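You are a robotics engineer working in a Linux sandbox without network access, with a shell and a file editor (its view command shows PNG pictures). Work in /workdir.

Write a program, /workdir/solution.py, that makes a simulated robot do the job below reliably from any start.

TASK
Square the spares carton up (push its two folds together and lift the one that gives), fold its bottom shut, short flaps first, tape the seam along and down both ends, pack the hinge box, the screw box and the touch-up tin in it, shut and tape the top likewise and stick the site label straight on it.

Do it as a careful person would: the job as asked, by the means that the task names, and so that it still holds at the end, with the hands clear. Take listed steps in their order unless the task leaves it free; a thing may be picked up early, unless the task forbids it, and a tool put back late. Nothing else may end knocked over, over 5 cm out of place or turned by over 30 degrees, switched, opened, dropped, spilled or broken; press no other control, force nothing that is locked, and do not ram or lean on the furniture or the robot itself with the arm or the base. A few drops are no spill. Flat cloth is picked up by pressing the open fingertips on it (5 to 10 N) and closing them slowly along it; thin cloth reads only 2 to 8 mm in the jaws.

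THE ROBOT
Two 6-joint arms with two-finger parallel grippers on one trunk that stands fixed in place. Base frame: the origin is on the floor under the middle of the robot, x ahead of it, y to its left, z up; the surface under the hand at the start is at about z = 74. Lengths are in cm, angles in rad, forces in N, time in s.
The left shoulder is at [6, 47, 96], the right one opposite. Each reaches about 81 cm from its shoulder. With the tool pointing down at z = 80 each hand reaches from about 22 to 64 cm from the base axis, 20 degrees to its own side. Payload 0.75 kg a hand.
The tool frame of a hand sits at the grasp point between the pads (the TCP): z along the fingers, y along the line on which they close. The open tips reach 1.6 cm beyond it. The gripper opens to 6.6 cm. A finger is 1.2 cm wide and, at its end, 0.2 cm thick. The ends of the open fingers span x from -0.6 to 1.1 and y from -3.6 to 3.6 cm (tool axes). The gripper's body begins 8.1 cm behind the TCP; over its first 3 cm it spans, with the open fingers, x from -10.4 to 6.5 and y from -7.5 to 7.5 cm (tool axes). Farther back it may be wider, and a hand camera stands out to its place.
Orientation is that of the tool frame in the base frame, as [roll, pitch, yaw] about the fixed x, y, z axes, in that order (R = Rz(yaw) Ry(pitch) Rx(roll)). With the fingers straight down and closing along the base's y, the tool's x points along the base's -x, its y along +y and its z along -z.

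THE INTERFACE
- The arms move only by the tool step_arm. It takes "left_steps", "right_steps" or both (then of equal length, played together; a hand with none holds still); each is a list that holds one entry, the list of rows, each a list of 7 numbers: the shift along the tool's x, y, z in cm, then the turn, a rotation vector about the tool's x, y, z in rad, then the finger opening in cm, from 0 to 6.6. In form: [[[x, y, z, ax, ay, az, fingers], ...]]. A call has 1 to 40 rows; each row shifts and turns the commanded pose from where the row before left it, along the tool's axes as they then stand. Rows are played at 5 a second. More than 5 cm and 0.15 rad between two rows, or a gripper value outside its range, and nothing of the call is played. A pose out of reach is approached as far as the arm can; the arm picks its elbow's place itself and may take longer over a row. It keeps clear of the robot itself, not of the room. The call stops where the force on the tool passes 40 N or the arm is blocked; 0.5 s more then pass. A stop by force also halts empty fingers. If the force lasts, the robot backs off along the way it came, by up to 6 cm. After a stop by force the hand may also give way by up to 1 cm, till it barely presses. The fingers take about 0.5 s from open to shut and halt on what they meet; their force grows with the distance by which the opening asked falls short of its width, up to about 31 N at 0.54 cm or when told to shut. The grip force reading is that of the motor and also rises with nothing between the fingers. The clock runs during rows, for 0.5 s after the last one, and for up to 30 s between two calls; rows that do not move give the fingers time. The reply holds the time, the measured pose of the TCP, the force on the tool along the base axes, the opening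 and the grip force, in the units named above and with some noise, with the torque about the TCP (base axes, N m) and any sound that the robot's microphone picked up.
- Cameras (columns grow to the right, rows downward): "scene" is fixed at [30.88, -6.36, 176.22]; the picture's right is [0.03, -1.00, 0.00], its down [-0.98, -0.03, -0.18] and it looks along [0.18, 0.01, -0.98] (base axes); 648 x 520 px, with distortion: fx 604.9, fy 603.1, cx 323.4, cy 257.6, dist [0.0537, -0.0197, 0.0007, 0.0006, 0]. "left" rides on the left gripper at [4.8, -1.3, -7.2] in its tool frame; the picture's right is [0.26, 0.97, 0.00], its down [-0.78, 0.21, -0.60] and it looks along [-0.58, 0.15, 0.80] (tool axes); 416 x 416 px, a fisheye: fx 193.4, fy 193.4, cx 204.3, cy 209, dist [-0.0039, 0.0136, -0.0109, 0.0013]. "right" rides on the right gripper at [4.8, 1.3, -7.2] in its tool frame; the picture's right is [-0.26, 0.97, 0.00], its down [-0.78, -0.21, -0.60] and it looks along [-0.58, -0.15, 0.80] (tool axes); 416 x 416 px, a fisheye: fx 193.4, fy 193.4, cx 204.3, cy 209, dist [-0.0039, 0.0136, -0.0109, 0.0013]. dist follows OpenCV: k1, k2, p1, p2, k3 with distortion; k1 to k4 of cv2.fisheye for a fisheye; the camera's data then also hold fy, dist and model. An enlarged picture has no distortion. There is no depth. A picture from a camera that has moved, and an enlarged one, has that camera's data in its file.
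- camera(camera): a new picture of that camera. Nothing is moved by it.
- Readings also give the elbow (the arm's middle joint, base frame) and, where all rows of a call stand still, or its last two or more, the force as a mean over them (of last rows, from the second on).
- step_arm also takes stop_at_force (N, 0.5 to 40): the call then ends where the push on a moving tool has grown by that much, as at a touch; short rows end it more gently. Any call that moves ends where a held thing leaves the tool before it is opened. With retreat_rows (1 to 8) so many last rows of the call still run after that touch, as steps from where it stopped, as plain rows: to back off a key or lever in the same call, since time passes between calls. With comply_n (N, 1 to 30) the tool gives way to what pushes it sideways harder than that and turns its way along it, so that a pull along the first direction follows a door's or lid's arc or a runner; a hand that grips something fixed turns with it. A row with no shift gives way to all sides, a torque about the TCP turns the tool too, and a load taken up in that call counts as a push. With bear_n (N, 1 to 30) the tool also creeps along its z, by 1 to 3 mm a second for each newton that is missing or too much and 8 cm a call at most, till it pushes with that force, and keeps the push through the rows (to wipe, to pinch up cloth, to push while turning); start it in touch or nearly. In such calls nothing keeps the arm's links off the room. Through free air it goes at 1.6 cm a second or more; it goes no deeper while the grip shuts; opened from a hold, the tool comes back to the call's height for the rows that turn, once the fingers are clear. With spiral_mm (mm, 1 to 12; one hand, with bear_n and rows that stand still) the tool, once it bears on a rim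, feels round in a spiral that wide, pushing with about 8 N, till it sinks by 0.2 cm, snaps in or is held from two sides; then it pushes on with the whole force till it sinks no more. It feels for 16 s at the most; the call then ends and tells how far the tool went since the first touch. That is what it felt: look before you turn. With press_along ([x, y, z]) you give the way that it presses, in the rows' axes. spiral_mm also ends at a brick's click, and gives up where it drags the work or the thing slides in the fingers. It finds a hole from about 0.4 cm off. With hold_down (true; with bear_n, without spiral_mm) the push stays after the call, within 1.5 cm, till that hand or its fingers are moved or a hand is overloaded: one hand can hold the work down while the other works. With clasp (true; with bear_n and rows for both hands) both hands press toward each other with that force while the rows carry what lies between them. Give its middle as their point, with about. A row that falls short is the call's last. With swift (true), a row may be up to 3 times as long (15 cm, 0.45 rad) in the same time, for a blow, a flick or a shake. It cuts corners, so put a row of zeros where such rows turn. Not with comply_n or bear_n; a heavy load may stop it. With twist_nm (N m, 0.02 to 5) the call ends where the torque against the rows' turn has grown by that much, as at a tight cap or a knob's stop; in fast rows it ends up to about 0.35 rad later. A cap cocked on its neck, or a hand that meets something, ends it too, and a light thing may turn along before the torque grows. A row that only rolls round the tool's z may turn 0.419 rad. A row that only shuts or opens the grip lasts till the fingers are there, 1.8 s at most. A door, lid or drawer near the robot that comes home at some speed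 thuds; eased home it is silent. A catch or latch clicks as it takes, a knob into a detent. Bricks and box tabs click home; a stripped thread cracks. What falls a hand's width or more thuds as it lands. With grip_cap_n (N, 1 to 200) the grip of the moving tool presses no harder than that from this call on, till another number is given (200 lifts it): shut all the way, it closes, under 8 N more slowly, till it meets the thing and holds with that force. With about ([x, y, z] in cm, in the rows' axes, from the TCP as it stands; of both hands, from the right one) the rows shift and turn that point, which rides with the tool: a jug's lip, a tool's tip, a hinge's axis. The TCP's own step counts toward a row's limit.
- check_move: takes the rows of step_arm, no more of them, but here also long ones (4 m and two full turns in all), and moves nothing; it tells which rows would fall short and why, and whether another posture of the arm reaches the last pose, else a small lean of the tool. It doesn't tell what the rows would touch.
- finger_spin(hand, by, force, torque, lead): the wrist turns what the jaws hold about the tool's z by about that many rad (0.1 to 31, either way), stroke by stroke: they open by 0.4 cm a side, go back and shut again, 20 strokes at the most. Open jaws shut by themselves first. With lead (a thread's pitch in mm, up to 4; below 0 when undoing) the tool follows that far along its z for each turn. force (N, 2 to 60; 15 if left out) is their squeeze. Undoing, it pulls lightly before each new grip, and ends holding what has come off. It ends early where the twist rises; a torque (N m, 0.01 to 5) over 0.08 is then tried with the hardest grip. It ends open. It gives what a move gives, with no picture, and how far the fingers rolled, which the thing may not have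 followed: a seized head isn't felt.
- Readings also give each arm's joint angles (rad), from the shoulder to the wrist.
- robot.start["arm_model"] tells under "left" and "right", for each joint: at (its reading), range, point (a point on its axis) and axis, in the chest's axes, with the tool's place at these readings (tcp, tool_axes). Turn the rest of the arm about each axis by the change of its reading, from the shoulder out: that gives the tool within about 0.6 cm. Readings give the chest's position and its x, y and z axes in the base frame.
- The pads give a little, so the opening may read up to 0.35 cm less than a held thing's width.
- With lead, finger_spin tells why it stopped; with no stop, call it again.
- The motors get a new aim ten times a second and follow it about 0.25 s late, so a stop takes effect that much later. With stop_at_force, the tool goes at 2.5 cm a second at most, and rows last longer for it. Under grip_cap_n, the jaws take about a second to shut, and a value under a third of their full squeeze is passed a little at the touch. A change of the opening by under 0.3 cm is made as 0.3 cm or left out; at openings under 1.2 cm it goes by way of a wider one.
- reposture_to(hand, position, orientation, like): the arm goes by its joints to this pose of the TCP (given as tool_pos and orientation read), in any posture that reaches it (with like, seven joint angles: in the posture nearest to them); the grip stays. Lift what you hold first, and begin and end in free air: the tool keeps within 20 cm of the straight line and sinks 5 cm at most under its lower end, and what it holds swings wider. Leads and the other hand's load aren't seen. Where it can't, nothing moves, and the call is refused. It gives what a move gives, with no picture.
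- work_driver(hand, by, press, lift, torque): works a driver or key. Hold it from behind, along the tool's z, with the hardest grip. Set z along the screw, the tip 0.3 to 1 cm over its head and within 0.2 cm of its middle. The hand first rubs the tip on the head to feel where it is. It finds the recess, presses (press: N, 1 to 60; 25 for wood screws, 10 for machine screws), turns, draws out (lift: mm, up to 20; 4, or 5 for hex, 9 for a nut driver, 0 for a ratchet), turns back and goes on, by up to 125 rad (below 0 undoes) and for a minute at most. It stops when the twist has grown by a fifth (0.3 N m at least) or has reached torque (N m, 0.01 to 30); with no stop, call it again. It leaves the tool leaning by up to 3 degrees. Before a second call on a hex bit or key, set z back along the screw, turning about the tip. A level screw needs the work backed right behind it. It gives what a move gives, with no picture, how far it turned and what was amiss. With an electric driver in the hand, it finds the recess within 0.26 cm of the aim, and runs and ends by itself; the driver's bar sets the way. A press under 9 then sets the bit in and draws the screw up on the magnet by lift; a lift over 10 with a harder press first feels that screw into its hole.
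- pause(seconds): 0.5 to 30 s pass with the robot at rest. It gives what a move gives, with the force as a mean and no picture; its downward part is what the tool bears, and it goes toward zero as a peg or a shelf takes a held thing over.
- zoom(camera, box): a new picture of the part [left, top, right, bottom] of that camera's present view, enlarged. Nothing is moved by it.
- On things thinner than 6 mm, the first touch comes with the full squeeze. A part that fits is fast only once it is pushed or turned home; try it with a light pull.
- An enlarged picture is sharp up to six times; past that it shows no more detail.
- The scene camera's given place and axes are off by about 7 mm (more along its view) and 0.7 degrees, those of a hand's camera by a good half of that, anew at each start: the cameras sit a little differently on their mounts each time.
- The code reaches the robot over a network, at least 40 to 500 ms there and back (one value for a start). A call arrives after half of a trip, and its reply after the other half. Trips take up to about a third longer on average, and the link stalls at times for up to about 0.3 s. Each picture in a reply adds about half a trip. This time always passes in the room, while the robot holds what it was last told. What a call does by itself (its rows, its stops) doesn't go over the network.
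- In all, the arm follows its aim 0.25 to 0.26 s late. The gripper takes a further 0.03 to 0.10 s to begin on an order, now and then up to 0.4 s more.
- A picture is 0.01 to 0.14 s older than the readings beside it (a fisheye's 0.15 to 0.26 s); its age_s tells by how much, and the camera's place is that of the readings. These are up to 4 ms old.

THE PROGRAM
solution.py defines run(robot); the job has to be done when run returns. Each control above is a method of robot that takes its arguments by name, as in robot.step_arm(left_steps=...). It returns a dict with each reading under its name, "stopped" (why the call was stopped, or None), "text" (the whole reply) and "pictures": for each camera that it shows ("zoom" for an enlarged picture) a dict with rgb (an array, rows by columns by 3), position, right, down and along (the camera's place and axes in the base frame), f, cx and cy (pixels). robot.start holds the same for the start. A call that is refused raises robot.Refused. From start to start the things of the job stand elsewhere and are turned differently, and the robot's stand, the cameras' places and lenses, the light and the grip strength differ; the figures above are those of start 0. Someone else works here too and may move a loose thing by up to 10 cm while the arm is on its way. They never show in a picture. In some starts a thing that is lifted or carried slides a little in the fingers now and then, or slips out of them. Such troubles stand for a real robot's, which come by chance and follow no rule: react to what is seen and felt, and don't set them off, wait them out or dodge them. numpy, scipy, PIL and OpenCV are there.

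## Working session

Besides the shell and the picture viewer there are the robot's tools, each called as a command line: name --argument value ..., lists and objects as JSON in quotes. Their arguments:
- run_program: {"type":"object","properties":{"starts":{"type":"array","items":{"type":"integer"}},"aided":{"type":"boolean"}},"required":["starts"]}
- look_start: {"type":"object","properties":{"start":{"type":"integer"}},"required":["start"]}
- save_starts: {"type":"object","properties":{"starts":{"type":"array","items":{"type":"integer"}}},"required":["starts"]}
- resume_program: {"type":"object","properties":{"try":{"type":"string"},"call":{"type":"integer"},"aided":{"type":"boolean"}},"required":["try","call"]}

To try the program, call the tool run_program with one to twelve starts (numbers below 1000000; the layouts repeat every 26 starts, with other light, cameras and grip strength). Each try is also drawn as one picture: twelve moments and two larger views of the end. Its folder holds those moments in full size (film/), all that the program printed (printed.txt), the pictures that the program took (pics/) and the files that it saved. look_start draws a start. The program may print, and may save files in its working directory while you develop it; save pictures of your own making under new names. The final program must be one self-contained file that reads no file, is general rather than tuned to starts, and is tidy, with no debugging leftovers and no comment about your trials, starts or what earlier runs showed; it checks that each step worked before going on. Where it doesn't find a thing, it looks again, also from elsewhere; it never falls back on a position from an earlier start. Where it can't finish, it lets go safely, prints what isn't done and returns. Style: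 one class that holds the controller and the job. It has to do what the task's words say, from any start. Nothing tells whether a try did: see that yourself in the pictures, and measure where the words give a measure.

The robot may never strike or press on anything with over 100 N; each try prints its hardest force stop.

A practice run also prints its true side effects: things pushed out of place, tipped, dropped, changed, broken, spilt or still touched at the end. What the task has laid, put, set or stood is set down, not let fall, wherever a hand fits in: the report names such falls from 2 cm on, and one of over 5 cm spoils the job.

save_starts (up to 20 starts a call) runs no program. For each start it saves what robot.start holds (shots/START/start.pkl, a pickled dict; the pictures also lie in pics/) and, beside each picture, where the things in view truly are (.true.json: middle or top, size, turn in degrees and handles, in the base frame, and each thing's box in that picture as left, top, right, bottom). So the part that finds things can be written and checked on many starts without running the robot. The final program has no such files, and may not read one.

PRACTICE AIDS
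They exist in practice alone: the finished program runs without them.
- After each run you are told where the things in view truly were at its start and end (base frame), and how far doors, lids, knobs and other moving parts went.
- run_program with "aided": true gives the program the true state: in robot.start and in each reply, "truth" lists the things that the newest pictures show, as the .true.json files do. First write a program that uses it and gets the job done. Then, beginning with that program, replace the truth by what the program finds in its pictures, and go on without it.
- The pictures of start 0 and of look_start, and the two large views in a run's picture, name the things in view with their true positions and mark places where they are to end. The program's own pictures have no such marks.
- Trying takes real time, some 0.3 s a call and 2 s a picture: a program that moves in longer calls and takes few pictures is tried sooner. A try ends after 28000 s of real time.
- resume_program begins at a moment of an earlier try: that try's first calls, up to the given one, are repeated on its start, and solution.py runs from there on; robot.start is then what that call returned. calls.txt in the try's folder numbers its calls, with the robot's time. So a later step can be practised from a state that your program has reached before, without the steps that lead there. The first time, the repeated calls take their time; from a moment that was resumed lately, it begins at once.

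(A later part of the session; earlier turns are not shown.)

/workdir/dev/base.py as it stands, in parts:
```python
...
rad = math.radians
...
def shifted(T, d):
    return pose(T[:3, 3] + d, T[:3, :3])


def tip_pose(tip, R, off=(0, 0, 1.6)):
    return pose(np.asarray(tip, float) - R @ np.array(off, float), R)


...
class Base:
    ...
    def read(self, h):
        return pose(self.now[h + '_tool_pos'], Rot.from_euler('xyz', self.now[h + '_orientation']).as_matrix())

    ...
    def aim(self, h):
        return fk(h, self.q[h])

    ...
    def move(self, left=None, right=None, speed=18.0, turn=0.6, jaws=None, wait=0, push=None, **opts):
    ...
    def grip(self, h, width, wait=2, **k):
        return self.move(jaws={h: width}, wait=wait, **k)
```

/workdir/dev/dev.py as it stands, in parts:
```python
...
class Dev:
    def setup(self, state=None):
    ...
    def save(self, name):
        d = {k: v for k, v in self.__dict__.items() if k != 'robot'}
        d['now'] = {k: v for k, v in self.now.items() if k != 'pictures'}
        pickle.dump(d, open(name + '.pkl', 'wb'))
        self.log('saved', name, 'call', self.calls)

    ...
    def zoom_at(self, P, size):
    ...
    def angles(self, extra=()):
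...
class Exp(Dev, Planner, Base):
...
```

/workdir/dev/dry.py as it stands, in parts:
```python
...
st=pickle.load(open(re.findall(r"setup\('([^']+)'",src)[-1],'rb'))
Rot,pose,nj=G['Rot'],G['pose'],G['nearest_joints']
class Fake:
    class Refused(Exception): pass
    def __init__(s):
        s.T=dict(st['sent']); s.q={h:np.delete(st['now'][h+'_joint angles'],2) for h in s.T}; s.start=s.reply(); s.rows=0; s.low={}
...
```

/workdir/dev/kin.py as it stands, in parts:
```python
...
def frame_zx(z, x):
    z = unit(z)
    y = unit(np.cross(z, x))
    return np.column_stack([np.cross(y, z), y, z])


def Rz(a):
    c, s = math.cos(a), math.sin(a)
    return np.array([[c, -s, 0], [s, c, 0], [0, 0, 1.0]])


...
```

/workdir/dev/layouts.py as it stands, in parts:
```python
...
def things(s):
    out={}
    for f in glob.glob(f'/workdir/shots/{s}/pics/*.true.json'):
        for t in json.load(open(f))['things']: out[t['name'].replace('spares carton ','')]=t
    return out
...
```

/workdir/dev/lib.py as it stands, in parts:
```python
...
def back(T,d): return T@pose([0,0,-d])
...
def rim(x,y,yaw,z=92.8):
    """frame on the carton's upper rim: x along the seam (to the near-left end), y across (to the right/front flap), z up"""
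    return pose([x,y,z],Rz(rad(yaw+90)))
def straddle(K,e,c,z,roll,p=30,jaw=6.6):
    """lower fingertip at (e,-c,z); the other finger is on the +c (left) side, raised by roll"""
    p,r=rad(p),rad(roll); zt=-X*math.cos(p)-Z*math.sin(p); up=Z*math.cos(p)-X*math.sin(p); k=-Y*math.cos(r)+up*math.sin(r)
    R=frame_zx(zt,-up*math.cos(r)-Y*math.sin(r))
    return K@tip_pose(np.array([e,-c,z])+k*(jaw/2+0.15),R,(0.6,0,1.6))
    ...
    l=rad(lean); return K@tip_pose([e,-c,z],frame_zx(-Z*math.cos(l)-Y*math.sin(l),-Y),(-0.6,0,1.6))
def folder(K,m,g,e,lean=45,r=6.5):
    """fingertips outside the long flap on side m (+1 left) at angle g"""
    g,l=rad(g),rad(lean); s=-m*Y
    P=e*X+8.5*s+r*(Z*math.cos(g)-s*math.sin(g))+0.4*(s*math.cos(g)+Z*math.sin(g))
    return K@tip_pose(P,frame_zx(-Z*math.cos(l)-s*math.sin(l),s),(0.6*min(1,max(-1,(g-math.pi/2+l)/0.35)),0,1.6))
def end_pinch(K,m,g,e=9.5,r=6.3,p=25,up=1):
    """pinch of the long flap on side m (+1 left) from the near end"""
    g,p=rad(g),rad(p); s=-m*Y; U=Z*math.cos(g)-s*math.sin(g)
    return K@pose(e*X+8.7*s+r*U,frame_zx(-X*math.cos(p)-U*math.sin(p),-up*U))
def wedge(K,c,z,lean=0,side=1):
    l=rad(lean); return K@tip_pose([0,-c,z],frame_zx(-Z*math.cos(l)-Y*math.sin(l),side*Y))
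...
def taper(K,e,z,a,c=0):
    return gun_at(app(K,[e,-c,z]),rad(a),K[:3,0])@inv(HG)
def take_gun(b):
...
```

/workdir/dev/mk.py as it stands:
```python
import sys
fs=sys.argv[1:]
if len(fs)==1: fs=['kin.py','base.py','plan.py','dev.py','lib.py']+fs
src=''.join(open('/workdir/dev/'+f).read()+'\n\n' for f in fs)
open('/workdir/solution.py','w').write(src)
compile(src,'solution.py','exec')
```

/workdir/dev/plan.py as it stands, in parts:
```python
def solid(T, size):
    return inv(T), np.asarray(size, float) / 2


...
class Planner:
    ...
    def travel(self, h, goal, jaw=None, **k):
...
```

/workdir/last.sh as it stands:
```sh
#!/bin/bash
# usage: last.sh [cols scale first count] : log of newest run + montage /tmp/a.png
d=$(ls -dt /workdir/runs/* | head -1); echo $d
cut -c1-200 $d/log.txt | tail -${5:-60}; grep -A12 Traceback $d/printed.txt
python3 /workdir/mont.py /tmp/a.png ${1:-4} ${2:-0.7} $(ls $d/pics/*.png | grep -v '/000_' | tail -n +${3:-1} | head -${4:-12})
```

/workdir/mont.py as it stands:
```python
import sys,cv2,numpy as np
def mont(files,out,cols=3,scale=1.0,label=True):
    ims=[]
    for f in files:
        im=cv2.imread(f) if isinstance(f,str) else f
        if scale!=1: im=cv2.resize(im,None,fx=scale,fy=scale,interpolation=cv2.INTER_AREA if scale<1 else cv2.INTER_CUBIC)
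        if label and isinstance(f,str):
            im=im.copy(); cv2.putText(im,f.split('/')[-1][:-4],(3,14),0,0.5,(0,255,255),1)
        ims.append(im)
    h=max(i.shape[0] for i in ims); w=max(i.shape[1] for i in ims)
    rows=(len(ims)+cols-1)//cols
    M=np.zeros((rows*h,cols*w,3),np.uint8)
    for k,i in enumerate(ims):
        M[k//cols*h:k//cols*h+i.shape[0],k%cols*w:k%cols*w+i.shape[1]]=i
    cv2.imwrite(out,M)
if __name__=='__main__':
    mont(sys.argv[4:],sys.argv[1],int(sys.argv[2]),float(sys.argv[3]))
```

View /tmp/a.png

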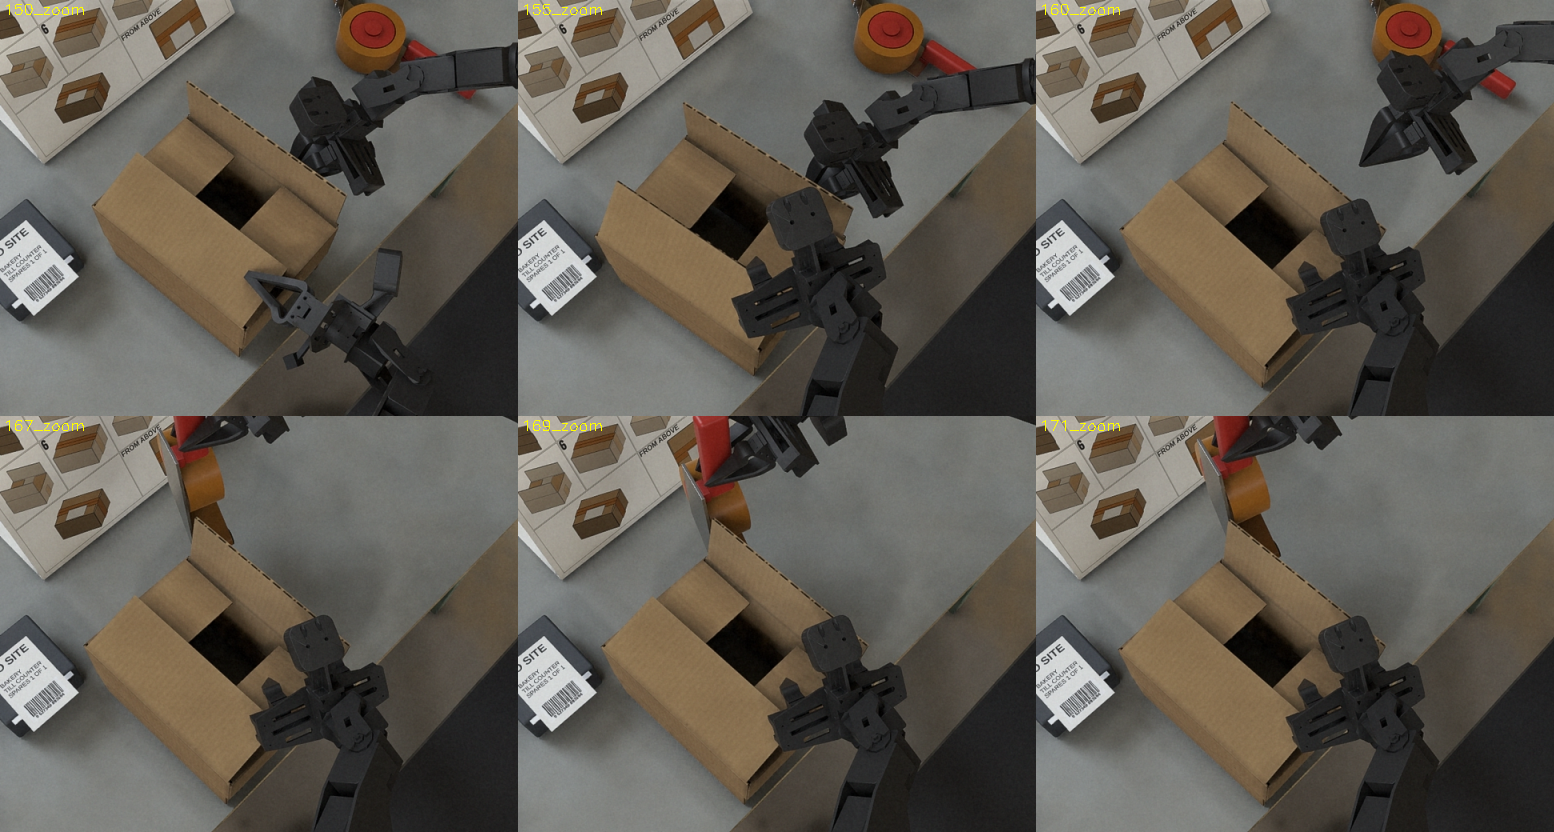

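```bash
cd /workdir/dev
cat >> lib.py <<'E'
def holder(K,g,e=4,jaw=0,r=6.3,roll=0,p=45):
    """left fingertip on the outside of the left long flap, hand from the near end"""
    g=rad(g); c=8.7-r*math.sin(g)+0.3*math.cos(g); z=r*math.cos(g)+0.3*math.sin(g)
    return straddle(K,e,c-(jaw+0.3)*math.cos(rad(roll)),z-(jaw+0.3)*math.sin(rad(roll))*math.cos(rad(p)),roll,p,jaw)
def true_rim(b):
    t=b.things['inside']; return rim(t['top'][0],t['top'][1],t['yaw']+90,92.7)
E
cat > e29.py <<'E'
def run(robot):
    b=Exp(robot).setup('/workdir/runs/038_start26/s13.pkl')
    def look(tag,cam='scene'): b.st(tag); b.zoom_at([42,-10,95],50); b.angles(('red tape gun',))
    K=rim(41.3,-11.6,70,92.7)
    b.move(jaws={'right':3},push={'left':-2.5*Z},wait=2); b.move(right=wedge(K,-1.5,11),speed=10)
    b.travel('right',folder(K,-1,-25,1),0)
    b.move(left=[end_pinch(K,1,g) for g in (55,65,75)],push={'left':-2.5*Z},speed=6)
    b.move(left=[end_pinch(K,1,g) for g in (55,40)],push={'left':0*Z},speed=6)
    b.grip('left',3)
    b.move(left=back(end_pinch(K,1,40),6)); look('let go')
    K=true_rim(b)
    b.move(left=[back(holder(K,15),9),holder(K,15)],jaws={'left':0})
    b.move(left=[holder(K,g) for g in (30,45,60,75,90)],right=[folder(K,-1,g,1) for g in (-10,-3,3,8,10)],speed=6)
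    b.move(push={'left':-14*Z}); look('back')
    b.move(right=[folder(K,-1,g,1) for g in (20,35,50,65,80,90)],speed=6)
    b.move(push={'right':-9*Z}); look('front')
    b.move(left=holder(K,90,jaw=4.6,roll=-4),jaws={'left':4.6},speed=4,wait=2)
    b.move(left=holder(K,90,jaw=4.6),push={'left':-22*Z})
    b.move(right=back(b.aim('right'),8),push={'right':0*Z}); look('held')
    b.save('s14')
E
python3 mk.py e29.py; python3 dry.py; grep tight /tmp/dry/log.txt
```

```text
dry ok, least spare/limit/j5 {'left': array([4.03, 0.27, 0.92]), 'right': array([3.69, 0.43, 0.53])}
  tight  left {'mast': 1.2}
```

resume_program --try "038_start26" --call 117 --aided true

```text
start 26: the program ran to its end; ended at 202 s after 19 calls; force stops 0; side effects: site carton back bottom is still touched; site carton front bottom is still touched; picture: runs/040_start26/film.png
truly, at the start (base frame, cm): spares carton middle [50.0, -11.5, 74.2], turned -90.0 degrees; hinge box middle [45.9, 22.0, 75.8], turned -91.0 degrees; spares carton inside top [45.5, -11.5, 82.8], turned -90.0 degrees; screw box middle [46.3, 9.3, 75.9], turned -115.0 degrees; touch-up tin middle [33.6, 8.6, 76.0], turned -113.0 degrees; site label middle [60.5, 13.0, 81.5], turned -90.0 degrees; spares carton back bottom flap middle [40.6, -28.5, 75.2], turned to 0.0 degrees (shut 90.0, open 0.0); spares carton back wall middle [50.0, -28.5, 75.2], turned to 178.0 degrees (shut 90.0, open 0.0); spares carton front bottom flap middle [40.6, -11.5, 74.2], turned to 0.0 degrees (shut 90.0, open 0.0); spares carton left bottom flap middle [41.0, -8.0, 74.9], turned to 0.0 degrees (shut 90.0, open 0.0); spares carton left wall middle [50.0, -8.0, 74.9], turned to 2.0 degrees (shut 90.0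, open 0.0); spares carton back top flap middle [59.4, -28.5, 75.2], turned to 0.0 degrees (shut 90.0, open 0.0); spares carton front top flap middle [59.4, -11.5, 74.2], turned to 0.0 degrees (shut 90.0, open 0.0); spares carton left top flap middle [59.0, -8.0, 74.9], turned to 0.0 degrees (shut 90.0, open 0.0); label feeder middle [63.1, 13.0, 77.7], turned -90.0 degrees; red tape gun middle [50.9, -53.3, 76.9], turned 5.0 degrees
truly, at the end (base frame, cm): spares carton middle [40.0, -21.0, 87.6], turned -15.0 degrees; hinge box middle [53.9, 36.2, 75.8], turned -90.0 degrees; spares carton inside top [42.3, -12.6, 92.1], turned -15.0 degrees; screw box middle [43.2, 39.1, 75.9], turned -115.0 degrees; touch-up tin middle [35.2, 39.1, 76.0], turned -115.0 degrees; site label middle [60.5, 13.0, 81.5], turned -90.0 degrees; spares carton back bottom flap middle [44.0, -8.6, 92.7], turned to 90.3 degrees (shut 90.0, open 0.0); spares carton left bottom flap middle [35.0, -10.8, 92.3], turned to 90.0 degrees (shut 90.0, open 0.0); spares carton front bottom flap middle [41.1, -17.0, 93.8], turned to 75.7 degrees (shut 90.0, open 0.0); spares carton back wall middle [45.2, -4.4, 87.6], turned to 92.3 degrees (shut 90.0, open 0.0); spares carton left wall middle [30.8, -9.5, 87.6], turned to 87.7 degrees (shut 90.0, open 0.0); spares carton right bottom flap middle [50.2, -14.6, 92.3], turned to 90.0 degrees (shut 90.0, open 0.0); spares carton right wall middle [54.4, -15.9, 87.6], turned to 87.7 degrees (shut 90.0, open 0.0); spares carton back top flap middle [45.2, -4.2, 78.3], turned to -3.6 degrees (shut 90.0, open 0.0); spares carton left top flap middle [31.3, -9.7, 78.7], turned to 5.9 degrees (shut 90.0, open 0.0); spares carton front top flap middle [40.1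, -20.9, 78.3], turned to 2.2 degrees (shut 90.0, open 0.0)
truly, parts that move: spares carton back bottom flap turns from 90 (shut) to 0 (open) degrees: 0 at the start, 0 to 90.3 on the way, 90.3 at the end; spares carton back wall turns from 90 (shut) to 0 (open) degrees: 178 at the start, 91.2 to 178 on the way, 92.3 at the end; spares carton front bottom flap turns from 90 (shut) to 0 (open) degrees: 0 at the start, -0.1 to 90.3 on the way, 75.7 at the end; spares carton left bottom flap turns from 90 (shut) to 0 (open) degrees: 0 at the start, 0 to 97.6 on the way, 90 at the end; spares carton left wall turns from 90 (shut) to 0 (open) degrees: 2 at the start, 2 to 88.8 on the way, 87.7 at the end; spares carton back top flap turns from 90 (shut) to 0 (open) degrees: 0 at the start, -3.6 to 2.3 on the way, -3.6 at the end; spares carton front top flap turns from 90 (shut) to 0 (open) degrees: 0 at the start, -0.2 to 2.2 on the way, 2.2 at the end; spares carton left top flap turns from 90 (shut) to 0 (open) degrees: 0 at the start, 0 to 5.9 on the way, 5.9 at the end
```

```bash
cd /workdir; ./last.sh 4 0.75 2
```

```text
/workdir/runs/040_start26
[124] let go L p[27.8 -3.9 99.4] e[-0.5 -0.2 -0.1] F[ 1. -9. -2.] w2.99 R p[ 36.  -23.6  99. ] e[ 0.1  0.  -0.2] F[-0.  0.  3.] w0.0
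  tight  left {'mast': 1.2}
      bbf=34.0 fbf=-0.1 lbf=84.0 rbf=87.4 btf=1.5 ftf=0.9 ltf=5.9 rtf=-0.0 bw=91.2 lw=88.8 rw=88.8 | spares carton [37.6, -20.4, 87.6] y-26.0 t90 | inside [41.3, -12.6, 92.1] y-26.0 tNone
[128] back L p[38.7 -8.2 94.7] e[0.6 0.3 0.1] F[ 2.  0. 16.] w0.0 R p[ 36.6 -20.9  99.6] e[ 0.3 -0.3 -0.3] F[-5. -6. -0.] w0.0
      bbf=90.3 fbf=6.8 lbf=90.0 rbf=90.0 btf=2.3 ftf=1.0 ltf=5.9 rtf=-0.0 bw=92.1 lw=87.9 rw=87.9 | spares carton [37.7, -20.9, 87.6] y-23.0 t90 | inside [41.1, -12.9, 92.1] y-23.0 tNone
[131] front L p[39.8 -7.3 94.7] e[1.8 1.2 0.1] F[ 4.  3. 17.] w0.0 R p[ 40.2 -15.5  94.5] e[ 1.  -0.9 -0.1] F[ 6. -1. 11.] w0.0
      bbf=90.3 fbf=90.3 lbf=90.0 rbf=90.0 btf=1.2 ftf=0.0 ltf=5.9 rtf=-0.0 bw=92.3 lw=87.7 rw=87.7 | spares carton [40.9, -20.1, 87.6] y-13.0 t90 | inside [42.9, -11.6, 92.1] y-13.0 tNone
[135] held L p[39.8 -8.7 94.7] e[2.8 1.9 0.1] F[ 3. 10. 22.] w4.6 R p[ 36.9 -19.7  99.9] e[ 0.2 -0.  -0.4] F[ 4.  3. -1.] w0.0
      bbf=90.3 fbf=75.7 lbf=90.0 rbf=90.0 btf=-3.6 ftf=2.2 ltf=5.9 rtf=-0.0 bw=92.3 lw=87.7 rw=87.7 | spares carton [40.0, -21.0, 87.6] y-15.0 t90 | inside [42.3, -12.6, 92.1] y-15.0 tNone
saved s14 call 136
```

View /tmp/a.png

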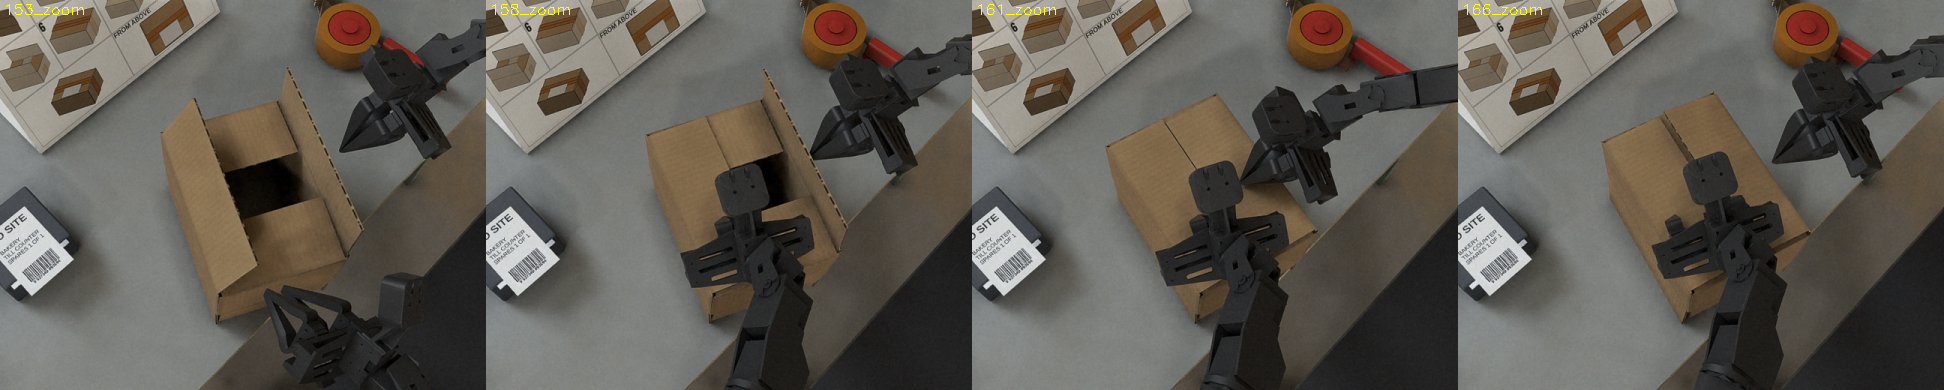

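```bash
cd /workdir/dev
cat > e30.py <<'E'
def run(robot):
    b=Exp(robot).setup('/workdir/runs/038_start26/s13.pkl')
    def look(tag,cam='scene'): b.st(tag); b.zoom_at([44,-11,95],50); b.angles(('red tape gun',))
    K=rim(41.3,-11.6,70,92.7)
    b.move(jaws={'right':3},push={'left':-2.5*Z},wait=2); b.move(right=wedge(K,-1.5,11),speed=10)
    b.travel('right',folder(K,-1,-25,1),0)
    b.move(left=[end_pinch(K,1,g) for g in (55,65,75)],push={'left':-2.5*Z},speed=6)
    b.move(left=[end_pinch(K,1,g) for g in (55,40)],push={'left':0*Z},speed=6)
    b.grip('left',3)
    b.move(left=back(end_pinch(K,1,40),6)); look('let go')
    K=true_rim(b); c=-K[:3,1]
    b.move(left=[back(holder(K,15,3),9),holder(K,15,3)],jaws={'left':0})
    b.move(left=[holder(K,g,3) for g in (30,45,60,75,90)],right=[folder(K,-1,g,1) for g in (-10,-3,3,5,5)],speed=6)
    b.move(push={'left':-22*Z})
    b.move(right=[folder(K,-1,g,1) for g in (20,35,50,65,80,90)],left=b.q['left'],speed=6,
           push={'right':[f*c-v*Z for f,v in ((6,2),(6,4),(5,6),(3,8),(1,9),(0,18))],'left':[-22*Z-f*c for f in (3,3,3,2,0,0)]}); look('front')
    b.move(left=[holder(K,g,3) for g in (75,60,35)],push={'left':0*Z},speed=8)
    b.move(left=holder(K,35,4,4.6),jaws={'left':4.6},wait=1)
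    b.move(left=[holder(K,g,4,4.6) for g in (50,65,80,90)],push={'left':[-f*c-v*Z for f,v in ((1,1),(2,4),(1,8),(0,12))]},speed=6)
    b.move(right=back(b.aim('right'),8),push={'right':0*Z,'left':-26*Z}); look('held')
    b.save('s14')
    K=true_rim(b)
    b.solids['carton']=solid(K@pose([0,0,-9.2]),[24.8,17.8,19])
    take_gun(b)
    b.travel('right',taper(K,-16.5,-5,90)); look('gun')
    b.save('s15')
    b.move(right=taper(K,-13.6,-5,90),push={'right':5*K[:3,0]+3.5*Z},speed=4); look('touch')
    b.move(right=taper(K,-13.6,0,90),speed=4); look('up')
    b.move(right=[taper(K,-12.4-1.2*math.cos(t),0.3+1.2*math.sin(t),90) for t in (0.5,1,1.57)]+[taper(K,-5,1.5,85)],
           push={'right':[5*(K[:3,0]*math.cos(t)-Z*math.sin(t))+3.5*Z for t in (0.5,1,1.57)]},speed=4); look('top')
    b.save('s16')
E
python3 mk.py e30.py; python3 dry.py; grep tight /tmp/dry/log.txt
```

```text
dry ok, least spare/limit/j5 {'left': array([3.67, 0.27, 0.92]), 'right': array([3.05, 0.43, 0.54])}
  tight  left {'mast': 1.2}
  tight  right {'leaflet': 1.2}
```

resume_program --try "038_start26" --call 117 --aided true

```text
start 26: the program crashed; ended at 212 s after 22 calls; force stops 1, the hardest at 40 N; side effects: site carton back bottom is still touched; site tape gun is still touched; picture: runs/041_start26/film.png
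truly, at the start (base frame, cm): spares carton middle [50.0, -11.5, 74.2], turned -90.0 degrees; hinge box middle [45.9, 22.0, 75.8], turned -91.0 degrees; spares carton inside top [45.5, -11.5, 82.8], turned -90.0 degrees; screw box middle [46.3, 9.3, 75.9], turned -115.0 degrees; touch-up tin middle [33.6, 8.6, 76.0], turned -113.0 degrees; site label middle [60.5, 13.0, 81.5], turned -90.0 degrees; spares carton back bottom flap middle [40.6, -28.5, 75.2], turned to 0.0 degrees (shut 90.0, open 0.0); spares carton back wall middle [50.0, -28.5, 75.2], turned to 178.0 degrees (shut 90.0, open 0.0); spares carton front bottom flap middle [40.6, -11.5, 74.2], turned to 0.0 degrees (shut 90.0, open 0.0); spares carton left bottom flap middle [41.0, -8.0, 74.9], turned to 0.0 degrees (shut 90.0, open 0.0); spares carton left wall middle [50.0, -8.0, 74.9], turned to 2.0 degrees (shut 90.0, open 0.0); spares carton back top flap middle [59.4, -28.5, 75.2], turned to 0.0 degrees (shut 90.0, open 0.0); spares carton front top flap middle [59.4, -11.5, 74.2], turned to 0.0 degrees (shut 90.0, open 0.0); spares carton left top flap middle [59.0, -8.0, 74.9], turned to 0.0 degrees (shut 90.0, open 0.0); label feeder middle [63.1, 13.0, 77.7], turned -90.0 degrees; red tape gun middle [50.9, -53.3, 76.9], turned 5.0 degrees
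truly, at the end (base frame, cm): spares carton middle [41.5, -21.6, 87.6], turned -9.0 degrees; hinge box middle [53.9, 36.2, 75.8], turned -90.0 degrees; spares carton inside top [42.8, -13.0, 92.1], turned -9.0 degrees; screw box middle [43.2, 39.1, 75.9], turned -115.0 degrees; site label middle [60.5, 13.0, 81.5], turned -90.0 degrees; spares carton left bottom flap middle [35.3, -12.0, 92.3], turned to 90.0 degrees (shut 90.0, open 0.0); spares carton back bottom flap middle [44.1, -8.8, 92.7], turned to 90.3 degrees (shut 90.0, open 0.0); red tape gun middle [50.2, -52.6, 87.9], turned 6.0 degrees; spares carton left wall middle [31.1, -11.2, 87.6], turned to 87.7 degrees (shut 90.0, open 0.0); spares carton front bottom flap middle [41.8, -19.6, 96.6], turned to 26.6 degrees (shut 90.0, open 0.0); spares carton back wall middle [44.8, -4.5, 87.6], turned to 92.3 degrees (shut 90.0, open 0.0); spares carton right bottom flap middle [50.9, -14.1, 92.3], turned to 90.0 degrees (shut 90.0, open 0.0); spares carton left top flap middle [31.5, -11.2, 78.7], turned to 5.9 degrees (shut 90.0, open 0.0); spares carton back top flap middle [44.8, -4.4, 78.3], turned to -0.9 degrees (shut 90.0, open 0.0); spares carton right wall middle [55.2, -14.9, 87.6], turned to 87.7 degrees (shut 90.0, open 0.0); spares carton front top flap middle [41.5, -21.4, 78.3], turned to 1.7 degrees (shut 90.0, open 0.0)
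truly, parts that move: spares carton back bottom flap turns from 90 (shut) to 0 (open) degrees: 0 at the start, 0 to 90.3 on the way, 90.3 at the end; spares carton back wall turns from 90 (shut) to 0 (open) degrees: 178 at the start, 91.1 to 178 on the way, 92.3 at the end; spares carton front bottom flap turns from 90 (shut) to 0 (open) degrees: 0 at the start, -0.1 to 53.6 on the way, 26.6 at the end; spares carton left bottom flap turns from 90 (shut) to 0 (open) degrees: 0 at the start, 0 to 97.6 on the way, 90 at the end; spares carton left wall turns from 90 (shut) to 0 (open) degrees: 2 at the start, 2 to 88.9 on the way, 87.7 at the end; spares carton back top flap turns from 90 (shut) to 0 (open) degrees: 0 at the start, -1.3 to 2.3 on the way, -0.9 at the end; spares carton front top flap turns from 90 (shut) to 0 (open) degrees: 0 at the start, -3.1 to 2.2 on the way, 1.7 at the end; spares carton left top flap turns from 90 (shut) to 0 (open) degrees: 0 at the start, 0 to 5.9 on the way, 5.9 at the end
Traceback (most recent call last):
  File "solution.py", line 601, in run
    b.travel('right',taper(K,-16.5,-5,90)); look('gun')
    ~~~~~~~~^^^^^^^^^^^^^^^^^^^^^^^^^^^^^^
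  File "solution.py", line 384, in travel
    goal = goal if goal.ndim == 1 else self.posture(h, goal)
                                       ~~~~~~~~~~~~^^^^^^^^^
  File "solution.py", line 285, in posture
    raise Failed(f'the {h} hand cannot take {T[:3, 3].round(1)} (joints {q.round(2)}, spare {spare:.1f})')
<run_path>.Failed: the right hand cannot take [ 62.6 -15.3 108. ] (joints [0.29 0.96 0.2  0.78 1.51 2.17], spare -1.1)
```

```bash
cd /workdir; ./last.sh 3 0.8 3
```

```text
/workdir/runs/041_start26
[124] let go L p[27.8 -3.9 99.4] e[-0.4 -0.3 -0.1] F[ 1. -9. -2.] w2.99 R p[ 36.  -23.7  99. ] e[ 0.2 -0.  -0.2] F[-0.  0.  3.] w0.0
  tight  left {'mast': 1.2}
      bbf=33.9 fbf=-0.1 lbf=84.1 rbf=87.3 btf=1.5 ftf=1.0 ltf=5.9 rtf=-0.0 bw=91.2 lw=88.8 rw=88.8 | spares carton [37.6, -20.5, 87.6] y-26.0 t90 | inside [41.4, -12.7, 92.1] y-26.0 tNone
  NOTE 129 stopped in row 12 (right hand): the force on the tool passed its limit at 40 N (the readings are from after the stop); the commanded pose is now the measured one
[129] front L p[41.  -7.8 94.8] e[0. 0. 0.] F[-2.  4.  4.] w0.0 R p[ 40.4 -16.9  97.6] e[0. 0. 0.] F[-3. -1.  1.] w0.01
      bbf=90.0 fbf=49.7 lbf=89.7 rbf=89.7 btf=1.4 ftf=-3.1 ltf=5.9 rtf=-0.0 bw=92.2 lw=87.8 rw=87.8 | spares carton [40.6, -20.5, 87.6] y-15.0 t90 | inside [42.8, -12.1, 92.1] y-15.0 tNone
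[134] held L p[ 37.6 -10.3  94.5] e[ 0.5  0.4 -0. ] F[ 0.  3. 26.] w4.66 R p[ 37.7 -22.  103.4] e[-0.1 -0.1  0.2] F[ 4.  3. -1.] w0.0
      bbf=90.3 fbf=26.6 lbf=90.0 rbf=90.0 btf=-1.0 ftf=1.8 ltf=5.9 rtf=-0.0 bw=92.3 lw=87.7 rw=87.7 | spares carton [41.5, -21.6, 87.6] y-9.0 t90 | inside [42.8, -13.0, 92.1] y-9.0 tNone
saved s14 call 135
Traceback (most recent call last):
  File "solution.py", line 601, in run
    b.travel('right',taper(K,-16.5,-5,90)); look('gun')
    ~~~~~~~~^^^^^^^^^^^^^^^^^^^^^^^^^^^^^^
  File "solution.py", line 384, in travel
    goal = goal if goal.ndim == 1 else self.posture(h, goal)
                                       ~~~~~~~~~~~~^^^^^^^^^
  File "solution.py", line 285, in posture
    raise Failed(f'the {h} hand cannot take {T[:3, 3].round(1)} (joints {q.round(2)}, spare {spare:.1f})')
```

View /tmp/a.png

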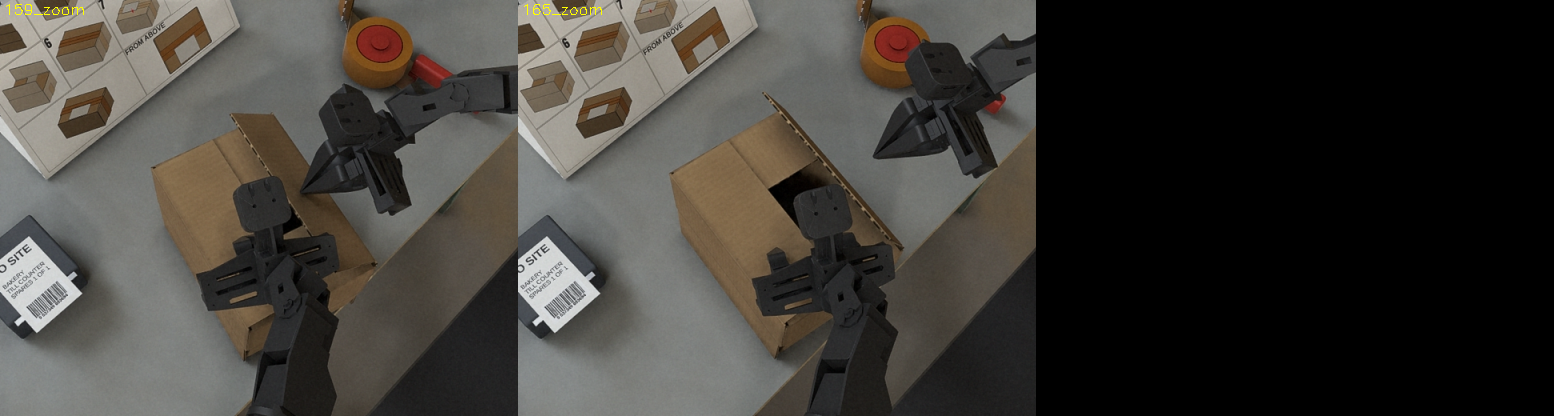

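```bash
cd /workdir/dev
python3 - <<'E'
s=open('e30.py').read()
s=s.replace("""    b.move(left=[back(holder(K,15,3),9),holder(K,15,3)],jaws={'left':0})
    b.move(left=[holder(K,g,3) for g in (30,45,60,75,90)],right=[folder(K,-1,g,1) for g in (-10,-3,3,5,5)],speed=6)
""","""    b.save('s13b')
    b.solids['carton']=solid(K@pose([0,0,-5]),[25.6,18.6,27.6])
    b.travel('left',folder(K,1,-5,-1),0)
    b.move(left=[folder(K,1,g,-1) for g in (15,30,45,60,75,90)],right=[folder(K,-1,g,-1) for g in (-20,-10,-3,3,5,5)],speed=6)
""").replace("right=[folder(K,-1,g,1) for g in (20,35","right=[folder(K,-1,g,-1) for g in (20,35")
s=s.replace("""    b.move(left=[holder(K,g,3) for g in (75,60,35)],push={'left':0*Z},speed=8)
    b.move(left=holder(K,35,4,4.6),jaws={'left':4.6},wait=1)
    b.move(left=[holder(K,g,4,4.6) for g in (50,65,80,90)]""","""    b.move(left=[folder(K,1,g,-1) for g in (75,60,35,15)],push={'left':0*Z},speed=8)
    b.move(left=[shifted(folder(K,1,15,-1),4*Z),shifted(holder(K,30,5,4.6),6*Z),holder(K,30,5,4.6)],jaws={'left':4.6}); look('over')
    b.move(left=[holder(K,g,5,4.6) for g in (50,65,80,90)]""")
open('e31.py','w').write(s)
E
python3 mk.py e31.py; python3 dry.py; grep tight /tmp/dry/log.txt
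```

```text
DRY FAIL ['b.move(left=[folder(K,1,g,-1) for g in (15,30,45,60,75,90)],right=[folder(K,-1,g,-1) for g in (-20,-10,-3,3,5,'] Failed('the left hand cannot reach [45.2 -4.  99.8] (joints [ 0.71  1.07  0.2   0.72  1.54 -1.11], spare -0.1)')
  tight  left {'mast': 1.2}
```

resume_program --try "038_start26" --call 117 --aided true

```text
start 26: the program crashed; ended at 185 s after 8 calls; force stops 0; side effects: none; picture: runs/042_start26/film.png
truly, at the start (base frame, cm): spares carton middle [50.0, -11.5, 74.2], turned -90.0 degrees; hinge box middle [45.9, 22.0, 75.8], turned -91.0 degrees; spares carton inside top [45.5, -11.5, 82.8], turned -90.0 degrees; screw box middle [46.3, 9.3, 75.9], turned -115.0 degrees; touch-up tin middle [33.6, 8.6, 76.0], turned -113.0 degrees; site label middle [60.5, 13.0, 81.5], turned -90.0 degrees; spares carton back bottom flap middle [40.6, -28.5, 75.2], turned to 0.0 degrees (shut 90.0, open 0.0); spares carton back wall middle [50.0, -28.5, 75.2], turned to 178.0 degrees (shut 90.0, open 0.0); spares carton front bottom flap middle [40.6, -11.5, 74.2], turned to 0.0 degrees (shut 90.0, open 0.0); spares carton left bottom flap middle [41.0, -8.0, 74.9], turned to 0.0 degrees (shut 90.0, open 0.0); spares carton left wall middle [50.0, -8.0, 74.9], turned to 2.0 degrees (shut 90.0, open 0.0); spares carton back top flap middle [59.4, -28.5, 75.2], turned to 0.0 degrees (shut 90.0, open 0.0); spares carton front top flap middle [59.4, -11.5, 74.2], turned to 0.0 degrees (shut 90.0, open 0.0); spares carton left top flap middle [59.0, -8.0, 74.9], turned to 0.0 degrees (shut 90.0, open 0.0); label feeder middle [63.1, 13.0, 77.7], turned -90.0 degrees; red tape gun middle [50.9, -53.3, 76.9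], turned 5.0 degrees
truly, at the end (base frame, cm): spares carton middle [37.5, -20.4, 87.6], turned -26.0 degrees; hinge box middle [53.9, 36.2, 75.8], turned -90.0 degrees; spares carton inside top [41.3, -12.6, 92.1], turned -26.0 degrees; screw box middle [43.2, 39.1, 75.9], turned -115.0 degrees; site label middle [60.5, 13.0, 81.5], turned -90.0 degrees; spares carton front bottom flap middle [37.5, -20.4, 97.0], turned to -0.1 degrees (shut 90.0, open 0.0); spares carton left bottom flap middle [34.4, -9.3, 92.8], turned to 83.9 degrees (shut 90.0, open 0.0); spares carton left wall middle [30.6, -7.4, 87.6], turned to 88.7 degrees (shut 90.0, open 0.0); spares carton right bottom flap middle [48.6, -16.1, 92.5], turned to 87.5 degrees (shut 90.0, open 0.0); spares carton back bottom flap middle [44.4, -7.1, 96.3], turned to 33.8 degrees (shut 90.0, open 0.0); spares carton back wall middle [45.5, -5.0, 87.6], turned to 91.3 degrees (shut 90.0, open 0.0); spares carton right wall middle [52.5, -18.0, 87.6], turned to 88.7 degrees (shut 90.0, open 0.0); spares carton front top flap middle [37.6, -20.4, 78.3], turned to 1.0 degrees (shut 90.0, open 0.0); spares carton left top flap middle [30.9, -7.6, 78.7], turned to 5.9 degrees (shut 90.0, open 0.0); spares carton back top flap middle [45.4, -5.1, 78.3], turned to 1.5 degrees (shut 90.0, open 0.0); red tape gun middle [50.9, -53.3, 76.9], turned 5.0 degrees
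truly, parts that move: spares carton back bottom flap turns from 90 (shut) to 0 (open) degrees: 0 at the start, 0 to 71.7 on the way, 33.8 at the end; spares carton back wall turns from 90 (shut) to 0 (open) degrees: 178 at the start, 91.3 to 178 on the way, 91.3 at the end; spares carton front bottom flap turns from 90 (shut) to 0 (open) degrees: 0 at the start, -0.1 to 0 on the way, -0.1 at the end; spares carton left bottom flap turns from 90 (shut) to 0 (open) degrees: 0 at the start, 0 to 97.6 on the way, 83.9 at the end; spares carton left wall turns from 90 (shut) to 0 (open) degrees: 2 at the start, 2 to 88.7 on the way, 88.7 at the end; spares carton back top flap turns from 90 (shut) to 0 (open) degrees: 0 at the start, -0.7 to 2.3 on the way, 1.5 at the end; spares carton front top flap turns from 90 (shut) to 0 (open) degrees: 0 at the start, 0 to 1.2 on the way, 1 at the end; spares carton left top flap turns from 90 (shut) to 0 (open) degrees: 0 at the start, 0 to 5.9 on the way, 5.9 at the end
Traceback (most recent call last):
  File "solution.py", line 590, in run
    b.travel('left',folder(K,1,-5,-1),0)
    ~~~~~~~~^^^^^^^^^^^^^^^^^^^^^^^^^^^^
  File "solution.py", line 384, in travel
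    goal = goal if goal.ndim == 1 else self.posture(h, goal)
                                       ~~~~~~~~~~~~^^^^^^^^^
  File "solution.py", line 285, in posture
    raise Failed(f'the {h} hand cannot take {T[:3, 3].round(1)} (joints {q.round(2)}, spare {spare:.1f})')
<run_path>.Failed: the left hand cannot take [47.  -3.1 99.8] (joints [ 0.67  1.08  0.2   0.76  1.63 -1.22], spare -2.3)
```

```bash
cd /workdir; ./last.sh 4 0.75 3
```

```text
/workdir/runs/042_start26
[124] let go L p[27.9 -3.9 99.4] e[-0.4 -0.2 -0.1] F[ 1. -9. -2.] w2.99 R p[ 36.  -23.6  99. ] e[ 0.1  0.  -0.2] F[-0.  0.  3.] w0.0
  tight  left {'mast': 1.2}
      bbf=33.8 fbf=-0.1 lbf=83.9 rbf=87.5 btf=1.5 ftf=1.0 ltf=5.9 rtf=-0.0 bw=91.3 lw=88.7 rw=88.7 | spares carton [37.5, -20.4, 87.6] y-26.0 t90 | inside [41.3, -12.6, 92.1] y-26.0 tNone
saved s13b call 125
Traceback (most recent call last):
  File "solution.py", line 590, in run
    b.travel('left',folder(K,1,-5,-1),0)
    ~~~~~~~~^^^^^^^^^^^^^^^^^^^^^^^^^^^^
  File "solution.py", line 384, in travel
    goal = goal if goal.ndim == 1 else self.posture(h, goal)
                                       ~~~~~~~~~~~~^^^^^^^^^
  File "solution.py", line 285, in posture
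    raise Failed(f'the {h} hand cannot take {T[:3, 3].round(1)} (joints {q.round(2)}, spare {spare:.1f})')Traceback (most recent call last):
  File "/workdir/mont.py", line 17, in <module>
    mont(sys.argv[4:],sys.argv[1],int(sys.argv[2]),float(sys.argv[3]))
    ~~~~^^^^^^^^^^^^^^^^^^^^^^^^^^^^^^^^^^^^^^^^^^^^^^^^^^^^^^^^^^^^^^
  File "/workdir/mont.py", line 10, in mont
    h=max(i.shape[0] for i in ims); w=max(i.shape[1] for i in ims)
ValueError: max() iterable argument is empty
```

View /tmp/a.png

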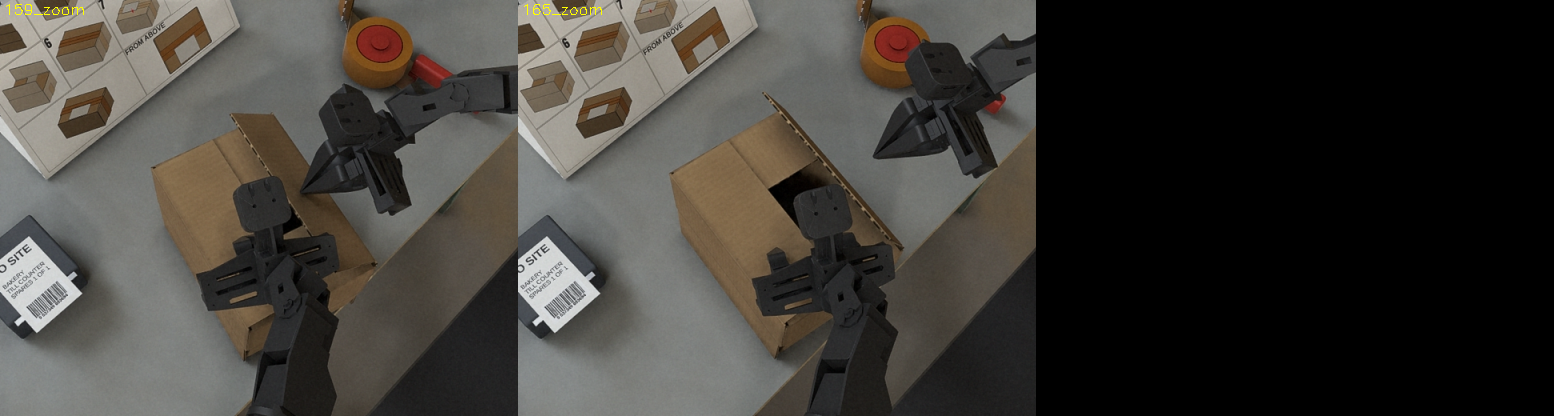

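```bash
cd /workdir/dev; python3 - <<'E'
s=open('lib.py').read()
s=s.replace("def folder(K,m,g,e,lean=45,r=6.5):","def folder(K,m,g,e,lean=45,r=6.5,swing=0):")
s=s.replace("return K@tip_pose(P,frame_zx(-Z*math.cos(l)-s*math.sin(l),s),(0.6","return K@tip_pose(P,Rz(m*rad(swing))@frame_zx(-Z*math.cos(l)-s*math.sin(l),s),(0.6")
open('lib.py','w').write(s)
E
cat > e31.py <<'E'
def run(robot):
    b=Exp(robot).setup('/workdir/runs/042_start26/s13b.pkl')
    def look(tag,cam='scene'): b.st(tag); b.zoom_at([44,-11,95],50); b.angles(('red tape gun',))
    K=true_rim(b); c=-K[:3,1]
    b.solids['carton']=solid(K@pose([0,0,-5]),[25.6,18.6,27.6])
    L=lambda g: folder(K,1,g,0,swing=35); R=lambda g: folder(K,-1,g,-1)
    b.travel('left',L(-5),0)
    b.move(left=[L(g) for g in (15,30,45,60,75,90)],right=[R(g) for g in (-20,-10,-3,3,5,5)],speed=6)
    b.move(push={'left':-22*Z})
    b.move(right=[R(g) for g in (20,35,50,65,80,90)],left=b.q['left'],speed=6,
           push={'right':[f*c-v*Z for f,v in ((6,2),(6,4),(5,6),(3,8),(1,9),(0,18))],'left':[-22*Z-f*c for f in (3,3,3,2,0,0)]}); look('front')
    b.move(left=[L(g) for g in (75,60,35,15)],push={'left':0*Z},speed=8)
    b.move(left=[shifted(L(15),4*Z),shifted(holder(K,30,5,4.6),6*Z),holder(K,30,5,4.6)],jaws={'left':4.6}); look('over')
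    b.move(left=[holder(K,g,5,4.6) for g in (50,65,80,90)],push={'left':[-f*c-v*Z for f,v in ((1,1),(2,4),(1,8),(0,12))]},speed=6)
    b.move(right=back(b.aim('right'),8),push={'right':0*Z,'left':-26*Z}); look('held')
    b.save('s14')
    K=true_rim(b)
    b.solids['carton']=solid(K@pose([0,0,-9.2]),[24.8,17.8,19])
    take_gun(b)
    b.travel('right',taper(K,-16,-5,84)); look('gun')
    b.save('s15')
    b.move(right=taper(K,-13.6,-5,84),push={'right':5*K[:3,0]+3.5*Z},speed=4); look('touch')
    b.move(right=taper(K,-13.6,0,84),speed=4); look('up')
    b.move(right=[taper(K,-12.4-1.2*math.cos(t),0.3+1.2*math.sin(t),84) for t in (0.5,1,1.57)]+[taper(K,-5,1.5,84)],
           push={'right':[5*(K[:3,0]*math.cos(t)-Z*math.sin(t))+3.5*Z for t in (0.5,1,1.57)]},speed=4); look('top')
    b.save('s16')
E
python3 mk.py e31.py; python3 dry.py; grep tight /tmp/dry/log.txt
```

```text
dry ok, least spare/limit/j5 {'left': array([3.71, 0.39, 0.73]), 'right': array([7.05, 0.68, 0.48])}
```

resume_program --try "042_start26" --call 125 --aided true

```text
start 26: the program ran to its end; ended at 237 s after 23 calls; force stops 0; side effects: site carton back bottom is still touched; site carton front bottom is still touched; site tape gun is still touched; picture: runs/043_start26/film.png
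truly, at the start (base frame, cm): spares carton middle [50.0, -11.5, 74.2], turned -90.0 degrees; hinge box middle [45.9, 22.0, 75.8], turned -91.0 degrees; spares carton inside top [45.5, -11.5, 82.8], turned -90.0 degrees; screw box middle [46.3, 9.3, 75.9], turned -115.0 degrees; touch-up tin middle [33.6, 8.6, 76.0], turned -113.0 degrees; site label middle [60.5, 13.0, 81.5], turned -90.0 degrees; spares carton back bottom flap middle [40.6, -28.5, 75.2], turned to 0.0 degrees (shut 90.0, open 0.0); spares carton back wall middle [50.0, -28.5, 75.2], turned to 178.0 degrees (shut 90.0, open 0.0); spares carton front bottom flap middle [40.6, -11.5, 74.2], turned to 0.0 degrees (shut 90.0, open 0.0); spares carton left bottom flap middle [41.0, -8.0, 74.9], turned to 0.0 degrees (shut 90.0, open 0.0); spares carton left wall middle [50.0, -8.0, 74.9], turned to 2.0 degrees (shut 90.0, open 0.0); spares carton back top flap middle [59.4, -28.5, 75.2], turned to 0.0 degrees (shut 90.0, open 0.0); spares carton front top flap middle [59.4, -11.5, 74.2], turned to 0.0 degrees (shut 90.0, open 0.0); spares carton left top flap middle [59.0, -8.0, 74.9], turned to 0.0 degrees (shut 90.0, open 0.0); label feeder middle [63.1, 13.0, 77.7], turned -90.0 degrees; red tape gun middle [50.9, -53.3, 76.9], turned 5.0 degrees
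truly, at the end (base frame, cm): spares carton middle [37.9, -21.7, 87.6], turned -26.0 degrees; hinge box middle [53.9, 36.2, 75.8], turned -90.0 degrees; spares carton inside top [41.7, -13.8, 92.1], turned -26.0 degrees; screw box middle [43.2, 39.1, 75.9], turned -115.0 degrees; site label middle [60.5, 13.0, 81.5], turned -90.0 degrees; spares carton left bottom flap middle [34.8, -10.7, 92.3], turned to 90.0 degrees (shut 90.0, open 0.0); spares carton back bottom flap middle [44.1, -10.2, 92.7], turned to 90.3 degrees (shut 90.0, open 0.0); spares carton front bottom flap middle [39.8, -17.8, 92.7], turned to 90.3 degrees (shut 90.0, open 0.0); spares carton left wall middle [31.0, -8.7, 87.6], turned to 87.8 degrees (shut 90.0, open 0.0); red tape gun middle [49.4, -18.1, 108.6], turned -63.0 degrees; spares carton back wall middle [46.0, -6.3, 87.6], turned to 92.2 degrees (shut 90.0, open 0.0); spares carton right bottom flap middle [49.1, -17.2, 92.3], turned to 90.2 degrees (shut 90.0, open 0.0); spares carton left top flap middle [31.4, -8.9, 78.7], turned to 5.9 degrees (shut 90.0, open 0.0); spares carton back top flap middle [46.0, -6.3, 78.3], turned to 0.2 degrees (shut 90.0, open 0.0); spares carton right wall middle [53.0, -19.2, 87.6], turned to 87.8 degrees (shut 90.0, open 0.0); label feeder middle [63.1, 13.0, 77.7], turned -90.0 degrees
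truly, parts that move: spares carton back bottom flap turns from 90 (shut) to 0 (open) degrees: 0 at the start, 0 to 90.3 on the way, 90.3 at the end; spares carton back wall turns from 90 (shut) to 0 (open) degrees: 178 at the start, 91.3 to 178 on the way, 92.2 at the end; spares carton front bottom flap turns from 90 (shut) to 0 (open) degrees: 0 at the start, -0.1 to 90.3 on the way, 90.3 at the end; spares carton left bottom flap turns from 90 (shut) to 0 (open) degrees: 0 at the start, 0 to 97.6 on the way, 90 at the end; spares carton left wall turns from 90 (shut) to 0 (open) degrees: 2 at the start, 2 to 88.7 on the way, 87.8 at the end; spares carton back top flap turns from 90 (shut) to 0 (open) degrees: 0 at the start, -0.7 to 2.4 on the way, 0.2 at the end; spares carton front top flap turns from 90 (shut) to 0 (open) degrees: 0 at the start, -0.5 to 1.8 on the way, 1.7 at the end; spares carton left top flap turns from 90 (shut) to 0 (open) degrees: 0 at the start, 0 to 5.9 on the way, 5.9 at the end
```

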